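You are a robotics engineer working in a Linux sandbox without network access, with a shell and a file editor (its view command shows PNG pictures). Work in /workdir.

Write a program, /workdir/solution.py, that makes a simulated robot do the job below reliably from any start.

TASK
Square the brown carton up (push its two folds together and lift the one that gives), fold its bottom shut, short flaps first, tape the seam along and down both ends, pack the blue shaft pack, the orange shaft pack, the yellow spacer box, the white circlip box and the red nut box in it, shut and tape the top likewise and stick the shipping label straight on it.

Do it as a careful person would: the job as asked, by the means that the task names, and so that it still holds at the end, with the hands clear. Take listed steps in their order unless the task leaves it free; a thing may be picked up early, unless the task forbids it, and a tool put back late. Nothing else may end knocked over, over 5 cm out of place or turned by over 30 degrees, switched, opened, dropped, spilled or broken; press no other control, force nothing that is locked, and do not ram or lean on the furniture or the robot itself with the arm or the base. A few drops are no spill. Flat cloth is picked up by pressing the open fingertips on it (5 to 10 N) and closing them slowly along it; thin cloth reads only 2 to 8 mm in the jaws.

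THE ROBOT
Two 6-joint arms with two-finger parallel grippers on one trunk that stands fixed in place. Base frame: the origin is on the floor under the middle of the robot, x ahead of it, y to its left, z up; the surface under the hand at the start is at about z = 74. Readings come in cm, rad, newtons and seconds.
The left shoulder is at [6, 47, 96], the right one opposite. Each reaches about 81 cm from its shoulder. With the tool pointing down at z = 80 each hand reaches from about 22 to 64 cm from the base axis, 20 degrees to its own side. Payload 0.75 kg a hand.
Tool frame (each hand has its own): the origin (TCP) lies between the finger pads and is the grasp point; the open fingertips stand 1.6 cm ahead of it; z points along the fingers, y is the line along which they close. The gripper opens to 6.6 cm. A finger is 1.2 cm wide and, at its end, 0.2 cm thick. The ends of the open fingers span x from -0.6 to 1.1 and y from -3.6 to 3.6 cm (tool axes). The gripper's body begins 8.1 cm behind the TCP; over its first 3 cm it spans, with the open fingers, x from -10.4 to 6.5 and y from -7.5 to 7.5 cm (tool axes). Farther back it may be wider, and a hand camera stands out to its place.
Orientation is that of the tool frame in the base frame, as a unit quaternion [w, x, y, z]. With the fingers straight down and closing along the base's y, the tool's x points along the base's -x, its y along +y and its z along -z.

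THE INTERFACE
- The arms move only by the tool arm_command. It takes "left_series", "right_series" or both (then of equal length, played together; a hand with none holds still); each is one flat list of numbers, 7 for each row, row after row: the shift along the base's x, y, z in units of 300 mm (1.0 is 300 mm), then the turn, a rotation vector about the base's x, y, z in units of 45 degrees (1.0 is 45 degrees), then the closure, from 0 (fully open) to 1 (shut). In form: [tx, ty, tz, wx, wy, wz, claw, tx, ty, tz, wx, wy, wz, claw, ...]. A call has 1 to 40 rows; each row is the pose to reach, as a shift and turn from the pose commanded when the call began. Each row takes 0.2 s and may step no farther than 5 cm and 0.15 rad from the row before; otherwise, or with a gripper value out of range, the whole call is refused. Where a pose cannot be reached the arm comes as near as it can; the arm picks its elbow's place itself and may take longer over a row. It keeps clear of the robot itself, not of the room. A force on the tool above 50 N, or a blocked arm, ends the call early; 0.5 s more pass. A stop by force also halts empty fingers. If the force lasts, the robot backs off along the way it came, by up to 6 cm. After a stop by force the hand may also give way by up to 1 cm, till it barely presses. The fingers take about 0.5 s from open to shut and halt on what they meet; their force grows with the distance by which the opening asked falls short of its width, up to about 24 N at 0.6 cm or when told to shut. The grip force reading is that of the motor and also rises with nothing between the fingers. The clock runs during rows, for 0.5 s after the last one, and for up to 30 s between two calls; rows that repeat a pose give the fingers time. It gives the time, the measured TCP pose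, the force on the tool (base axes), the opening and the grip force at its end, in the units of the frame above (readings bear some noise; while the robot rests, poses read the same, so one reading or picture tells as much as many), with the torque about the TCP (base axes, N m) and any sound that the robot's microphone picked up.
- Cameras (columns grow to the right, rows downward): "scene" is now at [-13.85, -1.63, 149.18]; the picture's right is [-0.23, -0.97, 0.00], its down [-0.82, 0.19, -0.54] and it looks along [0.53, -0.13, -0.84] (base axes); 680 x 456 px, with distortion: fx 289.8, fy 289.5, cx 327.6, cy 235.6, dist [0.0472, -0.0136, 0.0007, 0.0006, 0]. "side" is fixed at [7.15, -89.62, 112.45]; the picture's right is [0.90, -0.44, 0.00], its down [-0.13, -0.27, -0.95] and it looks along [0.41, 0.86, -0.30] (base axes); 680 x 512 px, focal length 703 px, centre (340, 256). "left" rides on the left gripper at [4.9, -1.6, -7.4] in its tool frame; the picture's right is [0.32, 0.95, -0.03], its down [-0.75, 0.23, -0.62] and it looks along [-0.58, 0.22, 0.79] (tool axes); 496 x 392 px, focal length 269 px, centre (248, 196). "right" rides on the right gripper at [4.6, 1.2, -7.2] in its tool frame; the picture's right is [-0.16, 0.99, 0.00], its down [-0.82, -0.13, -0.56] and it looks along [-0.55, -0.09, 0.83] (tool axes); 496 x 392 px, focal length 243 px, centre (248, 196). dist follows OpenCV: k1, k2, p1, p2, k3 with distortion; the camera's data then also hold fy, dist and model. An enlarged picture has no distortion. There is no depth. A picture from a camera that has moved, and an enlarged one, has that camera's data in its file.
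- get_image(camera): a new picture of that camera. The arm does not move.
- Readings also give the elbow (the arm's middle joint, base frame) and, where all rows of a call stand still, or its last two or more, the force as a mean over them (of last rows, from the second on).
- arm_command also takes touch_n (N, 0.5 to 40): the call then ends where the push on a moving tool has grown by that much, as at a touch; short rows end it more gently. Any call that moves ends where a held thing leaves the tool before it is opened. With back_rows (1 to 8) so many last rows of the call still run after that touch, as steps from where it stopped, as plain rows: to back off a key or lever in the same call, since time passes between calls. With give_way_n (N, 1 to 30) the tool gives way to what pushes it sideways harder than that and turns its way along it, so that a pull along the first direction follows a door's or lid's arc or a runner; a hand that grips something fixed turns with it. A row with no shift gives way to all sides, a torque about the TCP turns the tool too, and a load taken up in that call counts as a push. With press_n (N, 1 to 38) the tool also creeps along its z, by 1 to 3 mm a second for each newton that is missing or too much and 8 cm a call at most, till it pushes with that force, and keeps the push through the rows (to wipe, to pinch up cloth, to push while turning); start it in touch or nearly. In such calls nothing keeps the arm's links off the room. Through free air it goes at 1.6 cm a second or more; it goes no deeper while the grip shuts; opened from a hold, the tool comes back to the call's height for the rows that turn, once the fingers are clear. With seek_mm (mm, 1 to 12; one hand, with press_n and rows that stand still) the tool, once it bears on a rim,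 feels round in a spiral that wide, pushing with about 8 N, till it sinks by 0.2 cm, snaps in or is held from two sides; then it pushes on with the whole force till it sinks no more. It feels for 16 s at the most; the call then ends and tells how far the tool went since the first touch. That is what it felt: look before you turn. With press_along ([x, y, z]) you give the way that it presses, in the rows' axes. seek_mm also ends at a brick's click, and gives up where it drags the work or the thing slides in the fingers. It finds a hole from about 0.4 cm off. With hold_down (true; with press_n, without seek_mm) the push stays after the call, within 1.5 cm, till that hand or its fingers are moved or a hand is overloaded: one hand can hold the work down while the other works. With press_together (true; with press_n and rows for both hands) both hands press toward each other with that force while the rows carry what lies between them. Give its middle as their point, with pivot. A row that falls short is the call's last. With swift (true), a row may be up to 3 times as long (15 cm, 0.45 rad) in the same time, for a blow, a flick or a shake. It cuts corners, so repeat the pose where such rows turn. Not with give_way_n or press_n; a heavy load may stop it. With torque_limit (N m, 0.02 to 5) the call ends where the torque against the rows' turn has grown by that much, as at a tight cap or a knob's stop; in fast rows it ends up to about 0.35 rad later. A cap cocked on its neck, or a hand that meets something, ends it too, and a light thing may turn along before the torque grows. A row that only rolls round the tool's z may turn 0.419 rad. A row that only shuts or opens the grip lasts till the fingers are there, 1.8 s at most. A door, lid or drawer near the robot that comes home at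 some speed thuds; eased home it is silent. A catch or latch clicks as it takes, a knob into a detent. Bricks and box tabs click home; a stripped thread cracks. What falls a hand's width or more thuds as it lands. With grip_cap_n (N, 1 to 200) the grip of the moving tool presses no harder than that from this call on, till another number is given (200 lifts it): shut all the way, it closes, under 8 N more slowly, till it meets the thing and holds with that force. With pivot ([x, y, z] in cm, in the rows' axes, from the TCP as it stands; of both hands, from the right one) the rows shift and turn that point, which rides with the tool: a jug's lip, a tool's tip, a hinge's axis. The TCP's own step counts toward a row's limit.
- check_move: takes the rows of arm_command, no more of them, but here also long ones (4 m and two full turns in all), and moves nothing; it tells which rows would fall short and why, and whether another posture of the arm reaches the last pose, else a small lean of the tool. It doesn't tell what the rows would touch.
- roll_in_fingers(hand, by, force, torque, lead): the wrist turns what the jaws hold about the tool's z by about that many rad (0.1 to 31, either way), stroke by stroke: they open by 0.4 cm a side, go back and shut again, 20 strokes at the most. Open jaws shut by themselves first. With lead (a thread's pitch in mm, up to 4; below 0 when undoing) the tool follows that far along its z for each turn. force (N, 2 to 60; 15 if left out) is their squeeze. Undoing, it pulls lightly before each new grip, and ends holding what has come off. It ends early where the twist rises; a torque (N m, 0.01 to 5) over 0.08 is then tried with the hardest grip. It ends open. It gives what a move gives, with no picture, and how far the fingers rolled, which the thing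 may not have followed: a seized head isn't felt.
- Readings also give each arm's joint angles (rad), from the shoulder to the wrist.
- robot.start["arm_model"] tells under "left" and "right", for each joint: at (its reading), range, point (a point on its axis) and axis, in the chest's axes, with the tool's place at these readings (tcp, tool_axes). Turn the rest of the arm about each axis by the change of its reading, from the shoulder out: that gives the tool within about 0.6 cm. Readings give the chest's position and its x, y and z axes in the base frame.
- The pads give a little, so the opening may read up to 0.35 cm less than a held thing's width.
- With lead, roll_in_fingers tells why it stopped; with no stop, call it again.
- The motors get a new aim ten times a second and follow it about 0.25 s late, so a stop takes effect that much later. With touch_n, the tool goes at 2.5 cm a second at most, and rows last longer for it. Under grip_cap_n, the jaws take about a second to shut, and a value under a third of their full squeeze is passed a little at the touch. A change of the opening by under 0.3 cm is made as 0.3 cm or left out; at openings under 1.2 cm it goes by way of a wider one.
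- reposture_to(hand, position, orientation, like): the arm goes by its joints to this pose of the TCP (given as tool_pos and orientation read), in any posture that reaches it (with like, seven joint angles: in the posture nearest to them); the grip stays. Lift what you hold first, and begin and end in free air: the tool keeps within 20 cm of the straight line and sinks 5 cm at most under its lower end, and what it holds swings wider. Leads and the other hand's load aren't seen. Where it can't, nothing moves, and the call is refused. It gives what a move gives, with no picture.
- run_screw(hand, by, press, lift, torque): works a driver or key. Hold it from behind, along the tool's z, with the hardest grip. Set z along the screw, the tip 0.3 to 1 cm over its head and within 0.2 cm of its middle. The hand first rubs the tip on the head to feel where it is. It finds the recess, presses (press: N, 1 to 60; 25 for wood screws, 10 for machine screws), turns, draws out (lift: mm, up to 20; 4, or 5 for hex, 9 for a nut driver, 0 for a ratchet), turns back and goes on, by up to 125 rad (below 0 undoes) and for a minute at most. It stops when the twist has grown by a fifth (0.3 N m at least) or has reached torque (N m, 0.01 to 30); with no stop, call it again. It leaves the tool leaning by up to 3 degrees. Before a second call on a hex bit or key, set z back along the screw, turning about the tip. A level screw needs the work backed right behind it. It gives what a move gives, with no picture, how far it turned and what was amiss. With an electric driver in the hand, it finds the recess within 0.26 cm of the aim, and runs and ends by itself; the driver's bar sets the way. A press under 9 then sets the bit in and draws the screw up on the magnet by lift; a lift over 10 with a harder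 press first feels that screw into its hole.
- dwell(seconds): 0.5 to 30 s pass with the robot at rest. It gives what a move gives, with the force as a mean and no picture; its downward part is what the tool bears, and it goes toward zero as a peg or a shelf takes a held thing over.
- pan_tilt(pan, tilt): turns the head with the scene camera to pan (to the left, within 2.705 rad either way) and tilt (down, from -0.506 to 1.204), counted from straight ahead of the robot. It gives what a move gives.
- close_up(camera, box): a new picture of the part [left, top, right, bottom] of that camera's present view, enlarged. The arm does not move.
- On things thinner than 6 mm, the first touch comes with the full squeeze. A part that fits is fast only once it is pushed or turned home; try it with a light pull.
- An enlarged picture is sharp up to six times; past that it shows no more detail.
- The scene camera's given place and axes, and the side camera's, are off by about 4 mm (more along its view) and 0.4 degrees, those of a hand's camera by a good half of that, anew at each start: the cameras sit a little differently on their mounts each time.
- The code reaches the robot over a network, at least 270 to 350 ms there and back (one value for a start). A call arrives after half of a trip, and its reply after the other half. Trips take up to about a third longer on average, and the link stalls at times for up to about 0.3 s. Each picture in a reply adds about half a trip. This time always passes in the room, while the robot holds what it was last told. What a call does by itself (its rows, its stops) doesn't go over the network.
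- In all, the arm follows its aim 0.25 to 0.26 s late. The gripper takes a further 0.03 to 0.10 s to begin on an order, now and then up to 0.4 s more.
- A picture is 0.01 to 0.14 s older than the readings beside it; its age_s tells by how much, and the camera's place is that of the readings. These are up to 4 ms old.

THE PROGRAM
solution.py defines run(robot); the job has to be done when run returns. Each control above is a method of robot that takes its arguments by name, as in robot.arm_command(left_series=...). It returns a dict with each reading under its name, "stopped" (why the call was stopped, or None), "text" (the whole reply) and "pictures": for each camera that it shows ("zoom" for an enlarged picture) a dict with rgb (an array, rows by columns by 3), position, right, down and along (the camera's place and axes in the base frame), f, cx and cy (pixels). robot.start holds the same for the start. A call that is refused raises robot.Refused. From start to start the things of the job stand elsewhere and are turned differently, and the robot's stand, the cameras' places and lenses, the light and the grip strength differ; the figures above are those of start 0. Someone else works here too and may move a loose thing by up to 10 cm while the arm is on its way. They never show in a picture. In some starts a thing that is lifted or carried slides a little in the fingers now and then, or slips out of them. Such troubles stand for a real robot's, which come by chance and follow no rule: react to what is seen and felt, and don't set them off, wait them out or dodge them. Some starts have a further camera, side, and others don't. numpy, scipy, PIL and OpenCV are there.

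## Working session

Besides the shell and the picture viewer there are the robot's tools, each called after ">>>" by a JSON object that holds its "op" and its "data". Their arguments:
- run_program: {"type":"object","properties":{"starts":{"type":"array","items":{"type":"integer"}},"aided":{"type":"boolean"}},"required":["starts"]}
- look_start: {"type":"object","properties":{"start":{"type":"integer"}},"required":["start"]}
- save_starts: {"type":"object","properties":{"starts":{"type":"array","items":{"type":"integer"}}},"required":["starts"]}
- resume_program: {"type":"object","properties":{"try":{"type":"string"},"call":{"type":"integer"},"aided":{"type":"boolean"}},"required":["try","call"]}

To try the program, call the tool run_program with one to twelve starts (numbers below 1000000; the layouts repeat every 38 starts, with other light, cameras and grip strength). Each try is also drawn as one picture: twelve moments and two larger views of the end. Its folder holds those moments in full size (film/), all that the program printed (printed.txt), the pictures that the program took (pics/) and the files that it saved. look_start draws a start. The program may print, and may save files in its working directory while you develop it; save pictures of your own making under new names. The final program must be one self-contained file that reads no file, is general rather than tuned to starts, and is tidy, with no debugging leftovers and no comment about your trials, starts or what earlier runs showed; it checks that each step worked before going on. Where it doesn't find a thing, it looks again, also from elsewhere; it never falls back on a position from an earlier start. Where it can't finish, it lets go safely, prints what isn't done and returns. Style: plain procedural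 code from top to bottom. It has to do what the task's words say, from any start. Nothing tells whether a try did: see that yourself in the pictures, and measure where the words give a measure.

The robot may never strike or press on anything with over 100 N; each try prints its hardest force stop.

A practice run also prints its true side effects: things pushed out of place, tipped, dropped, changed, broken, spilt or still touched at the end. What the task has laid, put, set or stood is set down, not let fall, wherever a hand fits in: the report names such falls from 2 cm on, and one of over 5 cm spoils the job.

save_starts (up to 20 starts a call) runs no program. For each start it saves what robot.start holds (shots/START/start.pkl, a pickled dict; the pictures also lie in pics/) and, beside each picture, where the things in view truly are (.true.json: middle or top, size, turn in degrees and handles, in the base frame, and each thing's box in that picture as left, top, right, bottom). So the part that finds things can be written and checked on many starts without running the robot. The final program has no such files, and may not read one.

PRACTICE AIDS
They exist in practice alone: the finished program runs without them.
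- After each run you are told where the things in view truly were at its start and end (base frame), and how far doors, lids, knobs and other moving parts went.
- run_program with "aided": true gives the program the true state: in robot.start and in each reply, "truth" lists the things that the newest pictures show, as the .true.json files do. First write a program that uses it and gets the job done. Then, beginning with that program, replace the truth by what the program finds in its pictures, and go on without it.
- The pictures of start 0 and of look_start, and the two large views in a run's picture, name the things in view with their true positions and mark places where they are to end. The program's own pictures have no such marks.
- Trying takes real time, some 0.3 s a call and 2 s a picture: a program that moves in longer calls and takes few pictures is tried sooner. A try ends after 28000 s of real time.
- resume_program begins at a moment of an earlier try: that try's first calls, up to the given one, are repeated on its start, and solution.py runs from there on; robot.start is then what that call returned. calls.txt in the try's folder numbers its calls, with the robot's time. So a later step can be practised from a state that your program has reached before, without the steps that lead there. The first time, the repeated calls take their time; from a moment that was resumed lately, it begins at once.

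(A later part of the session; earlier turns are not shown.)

View /workdir/runs/126_start170/film.png

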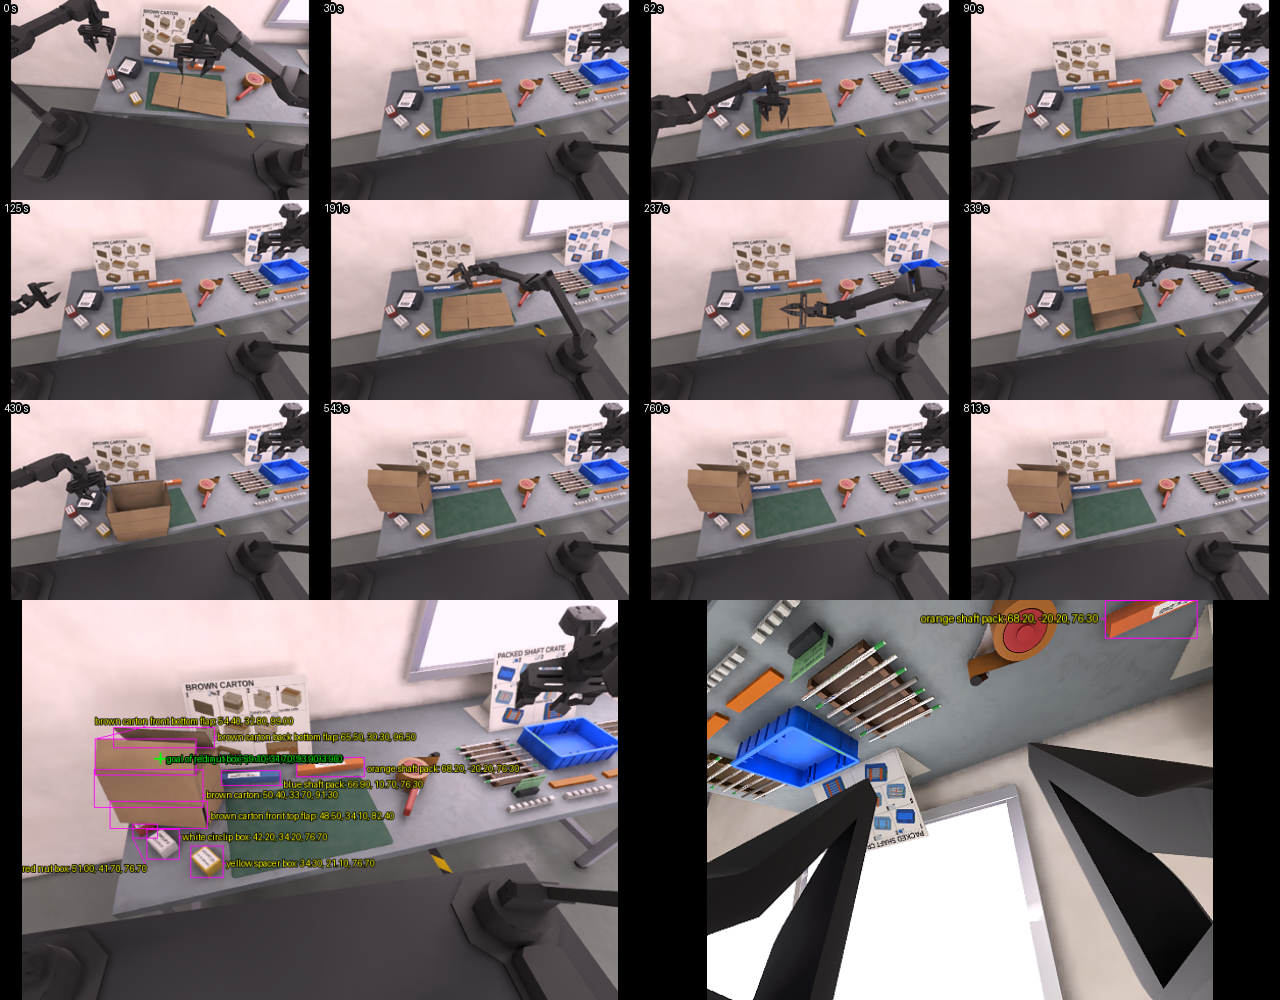

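```bash
cd /workdir && wc -l prog/*.py && cat prog/h_shut.py
```

```text
   616 prog/a_core.py
    54 prog/b_look.py
   122 prog/c_outline.py
   215 prog/d_things.py
    93 prog/dev.py
   191 prog/e_calibrate.py
   239 prog/f_square.py
   147 prog/g_carry.py
   147 prog/h_shut.py
   180 prog/i_take.py
   208 prog/j_tape.py
    48 prog/k_flip.py
   476 prog/l_pack.py
   108 prog/m_label.py
    65 prog/n_run.py
  2909 total
# ------------------------------------------------------------------ folding the flaps

def on_carton(tip, fingers, opening, hand="right"):
    """A pose that is given in the carton's own frame; for the left hand, turned by half a turn about the carton's middle."""
    middle, axes, _ = things[CARTON]
    axes = axes @ turn(Z, 180 * (hand == "left"))
    return middle + axes @ tip, axes @ fingers, opening


def with_both(pose, rows, **how):
    """Moves both hands through pose(hand, *row) for each of the rows."""
    move(**how, **{hand: [pose(hand, *row) for row in rows] for hand in HANDS})


def slanted_routes(pose, slants, rows, hands=HANDS):
    """{hand: poses} through pose(hand, slant, *row), at the first of the slants with which that arm has room."""
    def route(hand, slant):
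        return [pose(hand, slant, *row) for row in rows]

    return {hand: route(*most_room(hand, [(hand, slant) for slant in slants], route, AT_WORK, 0.3)[1]) for hand in hands}


def behind_short_flap(hand, slant, angle, back=0.0):
    """A pose with both fingertips on the outside of a short flap.

    While it is steep, the pads bear on it high up, so that the carton cannot slip sideways and fold flat between the hands.
    """
    tip = turn(Y, -angle) @ [np.interp(angle, [45, 90], [0.3, 0.7]), 0, np.interp(angle, [55, 90], [6.3, 5])]
    fingers = tool(lean(-X, np.interp(angle, [-20, 0, 22, 45], [slant, 73, 58, slant])), x=-Z)
    return on_carton([END + back, 0, HINGE_HEIGHTS[1]] + tip, fingers, 5.6, hand)


def inside_flap(hand, slant, outward, angle, up=0.0):
    """A pose with the fingertips on the inside of a flap that leans out by this angle."""
    c, s = cos_sin(angle)
    return on_carton(outward * (CARTON_HALF - 0.9 + 6 * s) + (4.9 + 6 * c + up) * Z, tool(lean(-X, slant), x=X), 0, hand)


def astride_long_flap(hand, roll, opening, up, back=0.0, aside=3.2):
    """A pose with one finger outside a long flap and the other, whose place is given, over the short flap beside it."""
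    fingers = turn(Y, 62) @ turn(Z, -roll) @ tool(-Z, x=X)
    return on_carton([END - 4.3 + back, -aside, HINGE_HEIGHTS[1] + up] + opening / 2 * fingers[:, 1], fingers, opening, hand)


def astride_seam(hand, slant, up, opening=5.0, aside=0.0):
    """A pose with a fingertip over each long flap: for the right hand near the middle, for the left one at its end."""
    return on_carton([4 if hand == "right" else 11, -aside, CARTON_HALF[2] + 0.3 + up], tool(lean(-X, slant), x=X), opening, hand)


def bend_flaps_outward(*ways):
    """Bends the short flaps (X) or the long ones (-Y) outward: opposite ones at once, so that the pushes balance."""
    rows = [(ways[0], -30, 5)] + [(way, angle) for way in ways for angle in (-25, 0, 20, 36, 37, 36, 10, -25)] + [(ways[-1], -25, 5)]
    along(come_to_carton(lambda: slanted_routes(inside_flap, (35, 43, 50, 58, 65), rows)), 1, None, step=0.9)


def crease_short_flaps():
    """Folds both short flaps in at once. They spring back half way. A long flap that leans inward would block them."""
    if max(world["upper flaps"][::2]) > 3.5:
        bend_flaps_outward(-Y)
        see_standing(np.where([1, 0, 1, 0], -10, world["upper flaps"]))
    rows = [(-20, 2.5), (-20, 0.5)] + [(angle,) for angle in (0, 22, 45, 70, 90, 110, 80, 45)] + [(45, 6)]
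    routes = come_to_carton(lambda: slanted_routes(behind_short_flap, (50, 44, 56, 38), rows))
    near, _, far, _ = world["upper flaps"]
    along(routes, 1, -3, step=0.8)
    blocked = max(map(held_up_by, HANDS)) > 2
    look("scene"); angles("shorts"); show("creased")  # dev
    along(routes, -3, None, step=1.2)
    world["upper flaps"] = (min(near, 3), 55, min(far, 3), 55)
    if blocked:
        raise Trouble("the short flaps do not fold in")


def drawing_over_route(hand):
    """Poses that take a hand astride its long flap: from above or, if that leans inward already, from the end."""
    angle = world["upper flaps"][2 * (hand == "left")]
    if angle > 15:
        rows = [(48, 6.6, up, back) for up, back in ((1.4, 8), (1.2, 4), (1.2, 0))]
    else:
        rows = [(20, 6.6, up, back, 4.6 - 0.11 * np.clip(angle, -25, 3)) for up, back in ((4.3, 7.5), (4.3, 2), (3.2, 0))]
        rows += [(20, 6.6, -0.8), (35, 6.6, -0.3)]
    return [astride_long_flap(hand, *row) for row in rows + [(48, 6.6, 0, 0, 3.7), (62, 6.6, 0.2, 0, 3.6), (80, 6.6, 0.3)]]


def draw_long_flaps_over():
    """Each hand holds a short flap down with one finger, and draws a long flap over it with the other."""
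    routes = come_to_carton(lambda: {hand: drawing_over_route(hand) for hand in HANDS})
    along(routes, 1, 4, step=1.2)
    exert(left=-26 * Z, right=-26 * Z)
    along(routes, 4, None, step=1, swing=3.5, push={hand: things[CARTON][1] @ [0, -5 * SIDE[hand], -26] for hand in HANDS})
    show("rolled"); look("scene"); angles()  # dev
    for _ in range(3):
        with_both(astride_long_flap, [(80, opening, 0.3) for opening in (6.6, 4.6, 2.2)], step=0.3, hold=3, push=dict.fromkeys(HANDS, -26 * Z))
        show("closed")  # dev
        see_standing((70, 90, 70, 90), spread=3)
        if max(reading(hand, "width") for hand in HANDS) < 2.75:
            return
    raise Trouble("the long flaps do not come over the short ones")


def leave_long_flap(hand, opening):
    move(step=0.4, hold=1, push={hand: 0 * Z}, **{hand: [astride_long_flap(hand, 80, opening, 0.35)]})
    move(step=1, **{hand: [astride_long_flap(hand, 80, opening, up, back) for up, back in ((opening / 8.5, 0), (0.8, 4), (1.2, 8))]})


def press_long_flaps_down():
    """The right hand takes both long flaps over from above, and presses them shut once the left hand is out."""
    leave_long_flap("right", 6.6)
    see_standing((40, 88, 68, 90), (30, 86, 65, 90), (-25, 86, 68, 90))
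    if world["upper flaps"][0] < 20:
        leave_long_flap("left", 6.6)
        raise Trouble("the near flap has not come over")
    route = [astride_seam("right", 45, up, 6.6, aside) for up, aside in ((10, 3.5), (6, 3), (5.2, 0), (1.5, -0.2))]
    travel("right", route)
    move(step=0.8, right=route[1:])
    look("scene"); angles("astride"); show("astride", ["right"])  # dev
    leave_long_flap("left", 4.5)
    look("scene"); angles("fork out")  # dev
    move(step=0.5, right=[astride_seam("right", 45, 0.5, 6.6), astride_seam("right", 45, 0, 6.6)])
    exert(right=-12 * Z)
    show("held", ["right"])  # dev
    if held_up_by("right") > 1.2:
        raise Trouble("the flaps do not go down")
    see_shut()


def hold_shut():
    """The left hand's pads hold the long flaps and the carton down."""
    routes = come_to_carton(lambda: slanted_routes(astride_seam, (17, 19, 22, 26, 32), [(4,), (-0.1,)], ["left"]), see_shut)
    along(routes, 1, None, step=0.8)
    exert(left=-22 * Z)
    show("held", ["left"])  # dev


def fold_shut():
    """Folds the short flaps in and the long ones over them. The left hand stays and holds these down."""
    if world["upper flaps"][2] > 72:
        return hold_shut()
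    if max(world["upper flaps"][::2]) <= 15:
        crease_short_flaps()
    draw_long_flaps_over()
    ckpt()  # dev
    press_long_flaps_down()
    hold_shut()
    exert(right=0 * Z)
    move(right=[shifted("right", 5 * Z)])
    park("right")
    see_shut()
```

```bash
cd /workdir && cat prog/a_core.py
```

```text
"""Squares a carton up, shuts and tapes its bottom, packs it, shuts and tapes its top, and labels it.

Lengths are in cm, forces in newtons and angles in degrees, but joint angles in rad.
A hand's pose is (point between the fingertips, tool axes as columns, opening).
A carton's axes are u (along it, toward the right arm), w (across it, away from the robot) and Z.
"""
import contextlib
import functools
import heapq
import itertools
import re

import cv2
import numpy as np
from scipy.optimize import least_squares
from scipy.spatial import cKDTree
from scipy.spatial.transform import Rotation

X, Y, Z = np.eye(3)
FLAT = np.array([1.0, 1.0, 0.0])
CUBE = np.array(list(itertools.product((-1.0, 1.0), repeat=3)))
HANDS = ("left", "right")
OTHER = {"left": "right", "right": "left"}
SIDE = {"left": 1.0, "right": -1.0}

link = {}     # the robot and its latest readings
arms = {}     # for each hand: where it was sent, how it is calibrated and what it holds
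world = {}    # what has been found out about the workplace
things = {}   # where each thing was last seen, as a block: (middle, axes, half sizes)
solids = {}   # what the arms keep clear of: name -> list of blocks


class Trouble(Exception):
    """A step did not work out."""


# ------------------------------------------------------------------ geometry

def unit(v):
    return np.asarray(v, float) / np.linalg.norm(v, axis=-1, keepdims=True)


def length(v):
    return np.linalg.norm(v, axis=-1)


def cos_sin(angle):
    return np.cos(np.radians(angle)), np.sin(np.radians(angle))


def matrix_of(rotation_vector):
    return Rotation.from_rotvec(rotation_vector).as_matrix()


def vector_of(rotation_matrix):
    return Rotation.from_matrix(rotation_matrix).as_rotvec()


def turn(axis, angle):
    return matrix_of(unit(axis) * np.radians(angle))


def angle_between(a, b):
    """Angle in rad between two sets of axes."""
    return np.arccos(np.clip(((a * b).sum((-1, -2)) - 1) / 2, -1, 1))


def heading(yaw):
    return np.array([*cos_sin(yaw), 0.0])


def yaw_of(direction):
    return np.degrees(np.arctan2(direction[1], direction[0]))


def corners_of(middle, axes, half):
    return middle + CUBE * half @ axes.T


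def shift_between(block, other):
    """How far the corner of a block that moves most is from its place in the other."""
    return length(corners_of(*block) - corners_of(*other)).max()


def in_frame(frame, tip, fingers, opening):
    """A pose that is given in the own frame of a thing."""
    return frame[0] + frame[1] @ tip, frame[1] @ fingers, opening


def lean(toward, angle):
    """Straight down, swung toward a level direction."""
    c, s = cos_sin(angle)
    return s * unit(toward) - c * Z


def tool(z, x=None, y=None):
    """Tool axes with the fingers along z and with x or y as near as can be to the one given."""
    z = unit(z)
    x = unit(np.cross(y, z) if x is None else x - z * (z @ x))
    return np.column_stack([x, np.cross(z, x), z])


# ------------------------------------------------------------------ the arms' model

UPPER_ARM, FOREARM, ELBOW_KINK = 30.59, 30.0, 0.196
TCP_TO_TIP = np.array([0.25, 0.0, 1.6])
WRIST_TO_TIP = TCP_TO_TIP + 19.97 * Z
FULL_OPENING = 6.6
PLATFORM_FRONT, PLATFORM_TOP = 18.0, 83.5
JOINT_LOW = np.array([-3.054, -1.815, 0.58, -3.054, -1.832, -3.054])
JOINT_HIGH = np.array([3.054, 1.221, 3.0, 3.054, 2.199, 3.054])
JOINT_STIFFNESS = np.array([200.0, 250.0, 420.0, 110.0, 200.0, 20.0])
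LOAD_FRICTION = np.array([0, 0.52, 0, 0, 0, 0])
AS_BUILT = np.zeros(11)   # a calibration: six joint offsets, the shoulder's shift and its tilt

# Balls (x, y, z from the fingertips, radius) that fill a finger and the rest of the left hand.
FINGER_BALLS = np.array([[0, 0.2, -0.4, 0.45], [0, 0.6, -2.6, 1.0], [-0.2, 1.1, -5.2, 1.7], [-0.2, 1.2, -7.8, 2.2]])
HAND_BALLS = np.array([[x, y, -11.0, 1.35] for x in (-2.2, 1.8) for y in (-6.2, -4.1, -1.6, 1.6, 4.1, 6.2)] + [[-0.2, y, -11.0, 1.35] for y in (-6.2, 6.2)]
                      + [[4.6, -1.2, -9.6, 1.6], [-9.3, 0, -13.2, 3.0], [-4.5, 0, -15.5, 3.0],
                         [0, 0, -14.5, 3.3], [0, 0, -18.0, 3.3], [0, 0, -21.6, 3.5]])
FOREARM_BALLS = np.array([[0.22, 5.0], [0.45, 3.5], [0.65, 3.0], [0.82, 3.0], [1.0, 4.0]])   # share of the way to the elbow, radius


def shoulder(hand):
    return np.array([6.0, 47.0 * SIDE[hand], 96.0])


def joint_turn(axis, angles):
    i, j = (axis + 1) % 3, (axis + 2) % 3
    m = np.zeros(np.shape(angles) + (3, 3))
    m[..., axis, axis] = 1
    m[..., i, i] = m[..., j, j] = np.cos(angles)
    m[..., j, i] = np.sin(angles)
    m[..., i, j] = -m[..., j, i]
    return m


def arm_points(hand, joints, calibration=None):
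    """Fingertip point, tool axes, wrist and elbow for one posture or for rows of postures."""
    cal = arms[hand]["calibration"] if calibration is None else calibration
    q = np.moveaxis(joints + cal[:6], -1, 0)
    waist = matrix_of([cal[9], cal[10], 0]) @ joint_turn(2, -SIDE[hand] * q[0])
    elbow = shoulder(hand) + cal[6:9] + (waist @ joint_turn(1, q[1] + ELBOW_KINK))[..., 2] * UPPER_ARM
    forearm = waist @ joint_turn(1, q[1] + q[2])
    wrist = elbow + forearm[..., 2] * FOREARM
    axes = forearm @ joint_turn(2, -SIDE[hand] * q[3]) @ joint_turn(1, q[4]) @ joint_turn(2, -SIDE[hand] * q[5])
    return wrist + axes @ WRIST_TO_TIP, axes, wrist, elbow


def postures_for(hand, tips, axes):
    """Both wrist postures for each of n poses (n, 2, 6); too far a pose gives a straight elbow."""
    cal, sign = arms[hand]["calibration"], -SIDE[hand]
    base = matrix_of([cal[9], cal[10], 0])
    out = (tips - axes @ WRIST_TO_TIP - shoulder(hand) - cal[6:9]) @ base
    reach = np.clip(length(out), 1.0, UPPER_ARM + FOREARM - 1e-6)
    azimuth, slope = np.arctan2(out[:, 1], out[:, 0]), np.arctan2(length(out[:, :2]), out[:, 2])
    upper = slope - np.arccos((UPPER_ARM ** 2 + reach ** 2 - FOREARM ** 2) / (2 * UPPER_ARM * reach)) - ELBOW_KINK
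    fore = slope + np.arccos((FOREARM ** 2 + reach ** 2 - UPPER_ARM ** 2) / (2 * FOREARM * reach))
    m = np.swapaxes(base @ joint_turn(2, azimuth) @ joint_turn(1, fore), 1, 2) @ axes
    both = [[sign * azimuth, upper, fore - upper, sign * np.arctan2(flip * m[:, 1, 2], flip * m[:, 0, 2]),
             flip * np.arccos(np.clip(m[:, 2, 2], -1, 1)), sign * np.arctan2(flip * m[:, 2, 1], -flip * m[:, 2, 0])]
            for flip in (1, -1)]
    return (np.moveaxis(np.array(both), -1, 0) - cal[:6] + np.pi) % (2 * np.pi) - np.pi


def joint_margin(joints):
    return np.minimum(joints - JOINT_LOW, JOINT_HIGH - joints).min(-1)


def point_rates(hand, joints, offset):
    """A point that rides on the tool, and how far it goes per rad of each joint (n, 3, 6)."""
    tips, axes = arm_points(hand, joints[:, None] + 1e-5 * np.eye(7, 6))[:2]
    points = tips + axes @ offset
    return points[:, 6], np.swapaxes(points[:, :6] - points[:, 6:], 1, 2) / 1e-5


def arm_balls(hand, joints, opening, loaded=True):
    """Middles (n, k, 3) and radii (k) of balls that fill the hand, what it holds and the forearm."""
    tips, axes, wrist, elbow = arm_points(hand, joints)
    balls = np.vstack([FINGER_BALLS, FINGER_BALLS * [1, -1, 1, 1], HAND_BALLS * [1, SIDE[hand], 1, 1]] + [arms[hand]["load"]] * loaded)
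    spread = np.outer(np.r_[[0.5] * 4, [-0.5] * 4, np.zeros(len(balls) - 8)], Y)
    on_hand = tips[:, None] + (balls[:, :3] + np.reshape(opening, (-1, 1, 1)) * spread) @ np.swapaxes(axes, 1, 2)
    on_forearm = wrist[:, None] + FOREARM_BALLS[:, :1] * (elbow - wrist)[:, None]
    return np.concatenate([on_hand, on_forearm], 1), np.r_[balls[:, 3], FOREARM_BALLS[:, 1]]


def gaps_to(points, blocks):
    """For each block, how far each of the points is from it; below zero inside."""
    middles, axes, halves = (np.array(part, float) for part in zip(*blocks))
    beyond = np.abs(np.swapaxes(axes, 1, 2) @ (np.reshape(points, (-1, 3)).T - middles[..., None])) - halves[..., None]
    return np.sqrt((np.maximum(beyond, 0) ** 2).sum(1)) + np.minimum(beyond.max(1), 0)


def gap_to(points, blocks):
    """How far each point is from the nearest of the blocks."""
    return gaps_to(points, blocks).min(0).reshape(np.shape(points)[:-1]) if blocks else np.full(np.shape(points)[:-1], np.inf)


def all_but(*names):
    return [block for name in solids if name not in names for block in solids[name]]


def strength_to_spare(hand, tips, axes, weight):
    """How many kg cm more the shoulder could raise."""
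    tips = tips - shoulder(hand)
    wrist = tips - axes @ WRIST_TO_TIP
    elbow_out = length(wrist * FLAT) / 2 - wrist[..., 2] * np.sqrt(np.abs((UPPER_ARM / length(wrist)) ** 2 - 0.25))
    return 126 - 0.83 * elbow_out - length((0.89 * wrist + (0.36 + 0.136 * weight) * tips) * FLAT)


def clearance(hand, joints, opening, ignore=()):
    """For each posture, the least gap between the arm and the table, the robot and all solids."""
    points, radii = arm_balls(hand, joints, opening)
    x, y, z = np.moveaxis(points, -1, 0)
    platform = np.hypot(np.maximum(x - PLATFORM_FRONT, 0), np.maximum(z - PLATFORM_TOP, 0))
    turrets = np.hypot(np.maximum(np.hypot(x - 6, np.abs(y) - 47) - 8.7, 0), np.maximum(z - 98, 0))
    gaps = [platform - 1.2, turrets - 1.2, gap_to(points, all_but(*ignore))]
    if "table" not in ignore:
        gaps.append(z - world["table"])
    if OTHER[hand] not in ignore:
        other = arms[OTHER[hand]]
        others, other_radii = arm_balls(OTHER[hand], other["joints"][None], other["opening"])
        squares = (points ** 2).sum(-1)[..., None] + (others[0] ** 2).sum(-1) - 2 * points @ others[0].T
        gaps.append((np.sqrt(np.abs(squares)) - other_radii).min(-1))
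    return (np.min(gaps, 0) - radii).min(-1)


def strength_along(hand, joints):
    """The least strength that the shoulder has to spare wherever it rises on a way. Its friction helps it to hold and to lower far more."""
    rising = joints[1:][np.diff(joints[:, 1]) < -0.002]
    return strength_to_spare(hand, *arm_points(hand, rising)[:2], arms[hand]["weight"]).min(initial=99)


# ------------------------------------------------------------------ talking to the robot

def ask(control, **arguments):
    try:
        reply = getattr(link["robot"], control)(**arguments)
    except link["robot"].Refused as refusal:
        note("REFUSED", control, str(refusal))  # dev
        raise Trouble(str(refusal)) from refusal
    dev_reply(control, reply)  # dev
    if "left_tool_pos" in reply:
        link["readings"] = {key: value for key, value in reply.items() if key.startswith(HANDS)}
    return reply


def reading(hand, name):
    return np.array(link["readings"][f"{hand}_{name}"], float)


def joints_now(hand):
    return np.delete(reading(hand, "joint angles"), 2)


def pose_now(hand):
    return arm_points(hand, joints_now(hand))[:2]


def pose_sent(hand):
    return (*arm_points(hand, arms[hand]["joints"])[:2], arms[hand]["opening"])


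def held_up_by(hand):
    """How far a hand has stayed above the pose that it was sent to."""
    return pose_now(hand)[0][2] - pose_sent(hand)[0][2]


def as_command(hand, joints):
    """The TCP pose that the robot has to be told in order to aim its motors at these joint angles."""
    tips, axes = arm_points(hand, joints, AS_BUILT)[:2]
    return tips - axes @ TCP_TO_TIP, axes


def joint_lag(hand, joints, way):
    """How far weight and friction leave each joint from its aim, by the way (-1 to 1) that it last turned."""
    levers = -point_rates(hand, np.atleast_2d(joints), -15 * Z)[1][:, 2].reshape(joints.shape)
    falling = [3.5, 4.2, 11.6, 5.7, 6.4, 3.3] + levers * [0, 0.86, 0.12, 1.3, 0.6, 0]
    rising = [-3.9, -9.3, -7.7, -4.4, -4.6, -4.3] + levers * [0, 0.27, 0.13, 1.2, 0.5, 0]
    return (falling * (1 - way) + rising * (1 + way)) / 2000


def restate_command(hand):
    """Makes the commanded pose known exactly, as it is not after a stop, and tells whether that worked."""
    arm = arms[hand]
    aim = arm["joints"] - joint_lag(hand, arm["joints"], arm["way"])
    point, axes = as_command(hand, aim)
    try:
        reply = ask("reposture_to", hand=hand, position=point.tolist(), like=np.insert(aim, 2, 0).tolist(),
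                    orientation=np.roll(Rotation.from_matrix(axes).as_quat(), 1).tolist())
    except Trouble:
        return False
    arm.update(aim=aim, exact=True)
    if reply["stopped"]:
        for each in HANDS:
            take_stock(each)
    return arm["exact"]


def take_stock(hand):
    """After a stop both arms are told to stay where they are."""
    joints, way = joints_now(hand), np.zeros(6)
    arms[hand].update(joints=joints, way=way, push=np.zeros(3), exact=False, aim=joints - joint_lag(hand, joints, way))


def between(rows, places):
    """Rows read off at fractional row numbers."""
    low = np.minimum(places.astype(int), len(rows) - 2)
    share = (places - low).reshape((-1,) + (1,) * (rows.ndim - 1))
    return rows[low] * (1 - share) + rows[low + 1] * share


def split_steps(sizes):
    """Fractional row numbers that cut each step into as many parts as its size asks for."""
    return np.concatenate([[0.0]] + [k + np.arange(1, n + 1) / n for k, n in enumerate(sizes.astype(int) + 1)])


def keep_point_straight(hand, joints, places):
    """In-between postures whose first three joints keep the hand's working point on its straight line."""
    offset = arms[hand]["working point"]
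    wanted = between(point_rates(hand, joints, offset)[0], places)
    joints = between(joints, places)
    for _ in range(5):
        points, rates = point_rates(hand, joints, offset)
        rates_t = np.swapaxes(rates[..., :3], 1, 2)
        joints[:, :3] += np.linalg.solve(rates_t @ rates[..., :3] + np.eye(3), rates_t @ (wanted - points)[..., None])[..., 0]
    return joints


def motor_rows(hand, joints, openings, push):
    """Rows of: motor aims, joints, ways of turning, push and opening."""
    arm = arms[hand]
    ways = [arm["way"]]
    for change in np.diff(joints, axis=0):
        ways.append(np.clip(ways[-1] + change / 0.003, -1, 1))
    pushes = np.linspace(arm["push"], arm["push"] if push is None else push, len(joints))
    torques = arm["weight"] * point_rates(hand, joints, arm["weight point"])[1][:, 2] * (1 - LOAD_FRICTION * ways)
    torques += np.einsum("ni,nij->nj", pushes, point_rates(hand, joints, arm["working point"])[1])
    bend = torques / 100 / JOINT_STIFFNESS
    return np.column_stack([joints - joint_lag(hand, joints, np.array(ways)) + bend, joints, ways, pushes, openings])


def as_series(hand, rows):
    """Motor rows as the robot wants them: shifts and turns from the present command, and closures."""
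    (point, start), (points, axes) = as_command(hand, arms[hand]["aim"]), as_command(hand, rows[:, :6])
    return np.column_stack([(points - point) / 30, vector_of(axes @ start.T) / (np.pi / 4), np.clip(1 - rows[:, 21] / FULL_OPENING, 0, 1)])


def follow(paths, push=None, **options):
    """Takes the arms along {hand: (rows of joints, openings)}, which begin where they stand.

    push is {hand: force}: what the hand is to exert by the end, and from then on.
    """
    places = split_steps(np.max([np.abs(np.diff(joints, axis=0)).max(1) for joints, _ in paths.values()], 0) / 0.13)
    rows = {hand: motor_rows(hand, keep_point_straight(hand, joints, places), between(openings, places), (push or {}).get(hand))
            for hand, (joints, openings) in paths.items()}
    sizes = []
    for hand in paths:
        rows[hand][0, :6] = arms[hand]["aim"]
        points, axes = as_command(hand, rows[hand][:, :6])
        sizes += [length(np.diff(points, axis=0)) / 4.6, angle_between(axes[1:], axes[:-1]) / 0.14]
    places = split_steps(np.max(sizes, 0))[1:]
    rows = {hand: between(rows[hand], places) for hand in paths}
    done = 0
    while done < len(places):
        tables = {hand: as_series(hand, rows[hand][done:done + 40]) for hand in paths}
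        within_half_turn = np.all([length(table[:, 3:6]) < 3.7 for table in tables.values()], 0)
        count = int(np.append(within_half_turn, False).argmin())
        reply = ask("arm_command", **{f"{hand}_series": tables[hand][:count].ravel().tolist() for hand in paths}, **options)
        stop = reply["stopped"] or " ".join(re.findall(r"\w+ hand out of reach.*", reply["text"]))
        nearest = sum(np.abs(rows[hand][done:done + count, 6:12] - joints_now(hand)).sum(1) for hand in paths).argmin()
        count = min([count] + [max(int(row), nearest + 1) for row in re.findall(r"in row (\d+)", stop)])
        done += count
        for hand in paths:
            row = rows[hand][done - 1]
            arms[hand].update(aim=row[:6], joints=row[6:12], way=row[12:18], push=row[18:21], opening=row[21])
            dev_moved(hand, row, stop, options)  # dev
        if stop:
            return go_on_after(stop, {hand: rows[hand][done - 1:] for hand in paths}, options)
    for hand in paths:
        note_wrist_posture(hand)


def note_wrist_posture(hand):
    """A wrist may come out of its stretched posture on the other side than planned."""
    arm, astray = arms[hand], (joints_now(hand) - arms[hand]["joints"]) * [0, 0, 0, 1, 0, 1]
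    if abs(astray[3]) > np.pi / 2:
        note("FLIPPED", hand)  # dev
        arm.update({key: arm[key] * [1, 1, 1, 1, -1, 1] + np.pi * np.sign(astray) for key in ("joints", "aim")})


def go_on_after(stop, rows, options):
    """Takes up the remaining rows after a harmless stop: a wrist hangs in its stretched posture, or a flap has left the fingers.

    After any other, only a hand that had no part in it takes up its push again.
    """
    named, sent = [hand for hand in HANDS if f"{hand} hand" in stop], {hand: dict(arms[hand]) for hand in HANDS}
    if "out of reach" in stop:
        failed = reset = [hand for hand in named if abs(joints_now(hand)[4]) > 0.15 or not restate_command(hand)]
    else:
        failed, reset = [hand for hand in named if "left the tool" not in stop or arms[hand]["holds"]], HANDS
    for hand in reset:
        take_stock(hand)
    if resumed := [hand for hand in reset if not failed or hand not in (*rows, *failed)]:
        follow({hand: (np.array([arms[hand]["joints"], sent[hand]["joints"]]), np.full(2, sent[hand]["opening"])) for hand in resumed},
               {hand: sent[hand]["push"] for hand in resumed})
    if failed:
        raise Trouble(stop)
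    if paths := {hand: (rest[:, 6:12], rest[:, 21]) for hand, rest in rows.items() if len(rest) > 1}:
        follow(paths, {hand: rest[-1, 18:21] for hand, rest in rows.items()}, **options)


# ------------------------------------------------------------------ moving

def waypoints(routes, step=2.0, swing=7.0):
    """Cuts {hand: poses} into equally many short steps: {hand: (points, axes, openings)}."""
    counts = [max(max(length(poses[k + 1][0] - poses[k][0]) / step, np.degrees(angle_between(poses[k + 1][1], poses[k][1])) / swing)
                  for poses in routes.values()) for k in range(len(next(iter(routes.values()))) - 1)]
    places = split_steps(np.array(counts) * 0.999)
    low = np.minimum(places.astype(int), len(counts) - 1)
    cut = {}
    for hand, poses in routes.items():
        points, axes, openings = (np.array(part, float) for part in zip(*poses))
        turns = vector_of(axes[1:] @ np.swapaxes(axes[:-1], 1, 2))
        cut[hand] = (between(points, places), matrix_of(turns[low] * (places - low)[:, None]) @ axes[low], between(openings, places))
    return cut


def joint_path(hand, points, axes, start=None, slack=6.0):
    """The smoothest rows of joints through the waypoints, or None.

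    The wrist may change over to its other posture where that turns the tool off its course by less than slack.
    """
    options = postures_for(hand, points, axes)
    margins = joint_margin(options)
    unfit = np.where(margins < 0.015, np.inf, np.maximum(0.15 - margins, 0))
    if np.isinf(unfit[1:].min(1)).any():
        return None
    before, after = options[:-1, :, None], options[1:, None]
    halfway = arm_points(hand, (before + after) / 2)[1]
    off = np.degrees(angle_between(halfway, axes[:-1, None, None]) + angle_between(halfway, axes[1:, None, None])
                     - angle_between(axes[:-1], axes[1:])[:, None, None]) / 2
    steps = np.where(off > slack, np.inf, np.abs(after - before).sum(-1) + 0.2 * off)
    if start is None:
        total = unfit[0] + 0.2 * np.abs(options[0] - arms[hand]["joints"]).sum(-1)
    else:
        total = np.where(np.arange(2) == np.abs(options[0] - start).sum(-1).argmin(), 0.0, np.inf)
    came_from = []
    for k in range(len(steps)):
        sums = total[:, None] + steps[k]
        came_from.append(sums.argmin(0))
        total = sums.min(0) + unfit[k + 1]
    if np.isinf(total.min()):
        return None
    choices = [total.argmin()]
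    for origin in came_from[::-1]:
        choices.append(origin[choices[-1]])
    joints = options[np.arange(len(options)), choices[::-1]]
    if start is not None:
        joints[0] = start
    return joints


def room_along(hand, poses, ignore=(), slack=6.0):
    """The least gap that the arm would have, to things or to its joints' ends, on straight lines through the poses; -99 if it cannot follow them."""
    points, axes, openings = waypoints({hand: poses + poses[-1:]}, 3.0, 10.0)[hand]
    joints = joint_path(hand, points, axes, slack=slack)
    return -99.0 if joints is None else np.minimum(clearance(hand, joints, openings, ignore), 12 * joint_margin(joints) - 0.5).min()


def most_room(hand, options, route, ignore=(), enough=1.5):
    """The first of the options whose route(*option) leaves the arm enough room, or else the one that leaves most: (room, option)."""
    rooms = []
    for option in options:
        rooms.append((room_along(hand, route(*option), ignore), option))
        if rooms[-1][0] >= enough:
            break
    return max(rooms, key=lambda pair: pair[0])


def roomiest(hand, options, route, ignore=()):
    room, option = most_room(hand, options, route, ignore)
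    note("roomiest", hand, room, option)  # dev
    if room < -1:
        raise Trouble(f"the {hand} hand has no room")
    return option


def eased_path(hand, points, axes, start, slack):
    """Rows of joints through the waypoints. Where the arm does not quite reach, the tool leans or rolls by a few degrees."""
    across = unit(np.cross(points - shoulder(hand), Z))
    eased = np.array([matrix_of(np.radians(angle) * axis) @ axes
                      for angle in sorted(np.arange(-8, 8.1, 0.5), key=abs) for axis in (across, axes[..., 2])])
    margins = np.array([joint_margin(postures_for(hand, points, each)) for each in eased])
    for leeway, postures in itertools.product((slack, 2.5 * slack), ([0, 1], [0], [1])):
        least = np.argmax(margins[..., postures].max(-1) > 0.02, 0)
        joints = joint_path(hand, points, eased[least, np.arange(len(points))], start, leeway)
        if joints is not None:
            if leeway > slack or least[1:].any(): note("EASED", hand, leeway, postures, least.max() / 8)  # dev
            return joints
    dev_unreachable(hand, (points, axes))  # dev
    raise Trouble(f"the {hand} arm does not reach")


def move(step=2.0, swing=7.0, hold=0, slack=6.0, push=None, options=None, **goals):
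    """Straight moves of one hand or both through lists of poses, step cm and swing degrees to a row at most."""
    routes = {hand: [pose_sent(hand)] + poses for hand, poses in goals.items()}
    longest = max(map(len, routes.values())) + hold
    cut = waypoints({hand: poses + poses[-1:] * (longest - len(poses)) for hand, poses in routes.items()}, step, swing)
    paths = {hand: (eased_path(hand, points, axes, arms[hand]["joints"], slack), openings) for hand, (points, axes, openings) in cut.items()}
    follow(paths, push, **(options or {}))


def shifted(hand, shift, opening=None):
    """The pose that a hand was sent to, shifted."""
    point, axes, present = pose_sent(hand)
    return point + shift, axes, present if opening is None else opening


def withdraw(hand, far):
    """Moves a hand up and out, by the way that leaves it most room."""
    back = -pose_sent(hand)[1][:, 2]
    ways = [unit(way) for way in (back + Z, Z, back + 0.2 * Z, Z + 0.5 * X, Z + unit(shoulder(hand) - pose_sent(hand)[0]))]
    way = max(ways, key=lambda way: sum(min(room_along(hand, [shifted(hand, gone * way)]), gone / 2) for gone in np.linspace(1, far, 4)))
    move(step=1, **{hand: [shifted(hand, far * way)]})


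def set_jaws(opening, hands, force=200):
    rows = 5 if force < 24 else 3
    move(hold=rows, options={"grip_cap_n": force}, **{hand: [shifted(hand, 0, opening)] for hand in hands})


def exert(**pushes):
    """Lets hands that touch something push on it with these forces."""
    move(hold=4, push=pushes, **{hand: [pose_sent(hand)] for hand in pushes})


def joint_line(corners, step):
    corners = np.array(corners)
    return between(corners, split_steps(np.abs(np.diff(corners, axis=0) * [1.5, 1.5, 1.2, 1, 1, 1]).max(1) / step))


def raised(hand, joints, up, back):
    """A posture with the wrist higher and nearer to the shoulder, and the hand turned much as before."""
    tip, axes, wrist, _ = arm_points(hand, joints)
    options = postures_for(hand, (tip + up * Z - back * unit((wrist - shoulder(hand)) * FLAT))[None], axes[None])[0]
    return np.clip(options[np.abs(options - joints).sum(1).argmin()], JOINT_LOW + 0.05, JOINT_HIGH - 0.05)


def free_way(hand, goal, opening):
    """Rows of joints through free air to a posture, by way of one or two higher ones where something is in between."""
    start, chance = arms[hand]["joints"], np.random.default_rng(0)
    ends, candidates = clearance(hand, np.array([start, goal]), opening), [[start, goal]]
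    for size in np.linspace(6, 30, 150):
        first, second = (raised(hand, end, *chance.uniform([0, -0.3], 1) * size) for end in (start, goal))
        middle = raised(hand, start + (goal - start) * chance.uniform(0, 1, 6), *chance.uniform([0, -0.5], 1) * size)
        candidates += [[start, middle, goal], [start, first, second, goal], [start, first, middle, second, goal]]
    candidates.sort(key=lambda corners: np.abs(np.diff(corners, axis=0)).max(1).sum())

    def keeps_clear(joints):
        gone = np.r_[0, np.cumsum(np.abs(np.diff(joints, axis=0)).max(1))]
        near_ends = np.minimum(ends[0] + 4 * gone, ends[1] + 4 * (gone[-1] - gone))
        return (clearance(hand, joints, opening) >= np.minimum(wanted, near_ends - dip)).all()

    for wanted, dip, strength in ((2.4, 0.2, 0), (1.2, 0.2, -3), (0.6, 0.9, -5.4)):
        for corners in candidates:
            joints = joint_line(corners, 0.12)
            if keeps_clear(joints) and keeps_clear(joint_line(corners, 0.025)) and (not arms[hand]["weight"] or strength_along(hand, joints) > strength):
                gaps, strides = clearance(hand, joints, opening), length(np.diff(arm_points(hand, joints)[0], axis=0))
                return between(joints, split_steps(strides / np.maximum(np.minimum(gaps[:-1], gaps[1:]) / 2, 1.5)))
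    note("no way", hand, start, goal, ends)  # dev
    raise Trouble(f"the {hand} arm finds no free way")


def travel_to_posture(hand, goal, opening):
    """Goes through free air to a posture; once more if the wrist has ended the other way round."""
    arm = arms[hand]
    for _ in range(3):
        if np.allclose(arm["joints"], goal, atol=1e-3) and np.isclose(arm["opening"], opening):
            return
        if not arm["exact"] and clearance(hand, arm["joints"][None], arm["opening"])[0] > 2.5:
            restate_command(hand)
        joints = free_way(hand, goal, max(opening, arm["opening"]))
        follow({hand: (joints, np.interp(np.arange(len(joints)), [0, min(4, len(joints) - 1)], [arm["opening"], opening]))})
        if not arm["exact"] or np.abs(joints_now(hand) - arm["joints"]).max() > (0.5 if arm["weight"] else 0.07):
            restate_command(hand)


def travel(hand, poses, slack=6.0):
    """Goes through free air to the first pose, in a posture from which the others can be followed."""
    points, axes, _ = waypoints({hand: poses + poses[-1:]}, 3.0, 10.0)[hand]
    travel_to_posture(hand, eased_path(hand, points, axes, None, slack)[0], poses[0][2])


def park(hand):
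    """Takes an arm out of the scene camera's view of the table."""
    travel_to_posture(hand, np.array([-0.25, -0.5, 1.75, 0.0, 1.3, 0.0]), arms[hand]["opening"])


def let_go_of_load(hand):
    arms[hand].update({"holds": None, "load": np.zeros((0, 4)), "working point": np.zeros(3), "weight point": np.zeros(3), "weight": 0.0})


def wake_up(robot):
    for table in (link, arms, world, things, solids):
        table.clear()
    link.update(robot=robot, readings={key: value for key, value in robot.start.items() if key.startswith(HANDS)})
    world.update({"table": 74.0, "table felt": False, "camera": np.zeros(6), "casts": {}, "packed": {}, "corner angle": 2.0,
                  "upper flaps": OPEN, "lower flaps": OPEN, "weights": dict(LIKELY_WEIGHTS)})
    for hand in HANDS:
        arms[hand] = {"calibration": AS_BUILT, "opening": FULL_OPENING}
        let_go_of_load(hand)
        take_stock(hand)
        restate_command(hand)
    for hand in HANDS:
        park(hand)
```

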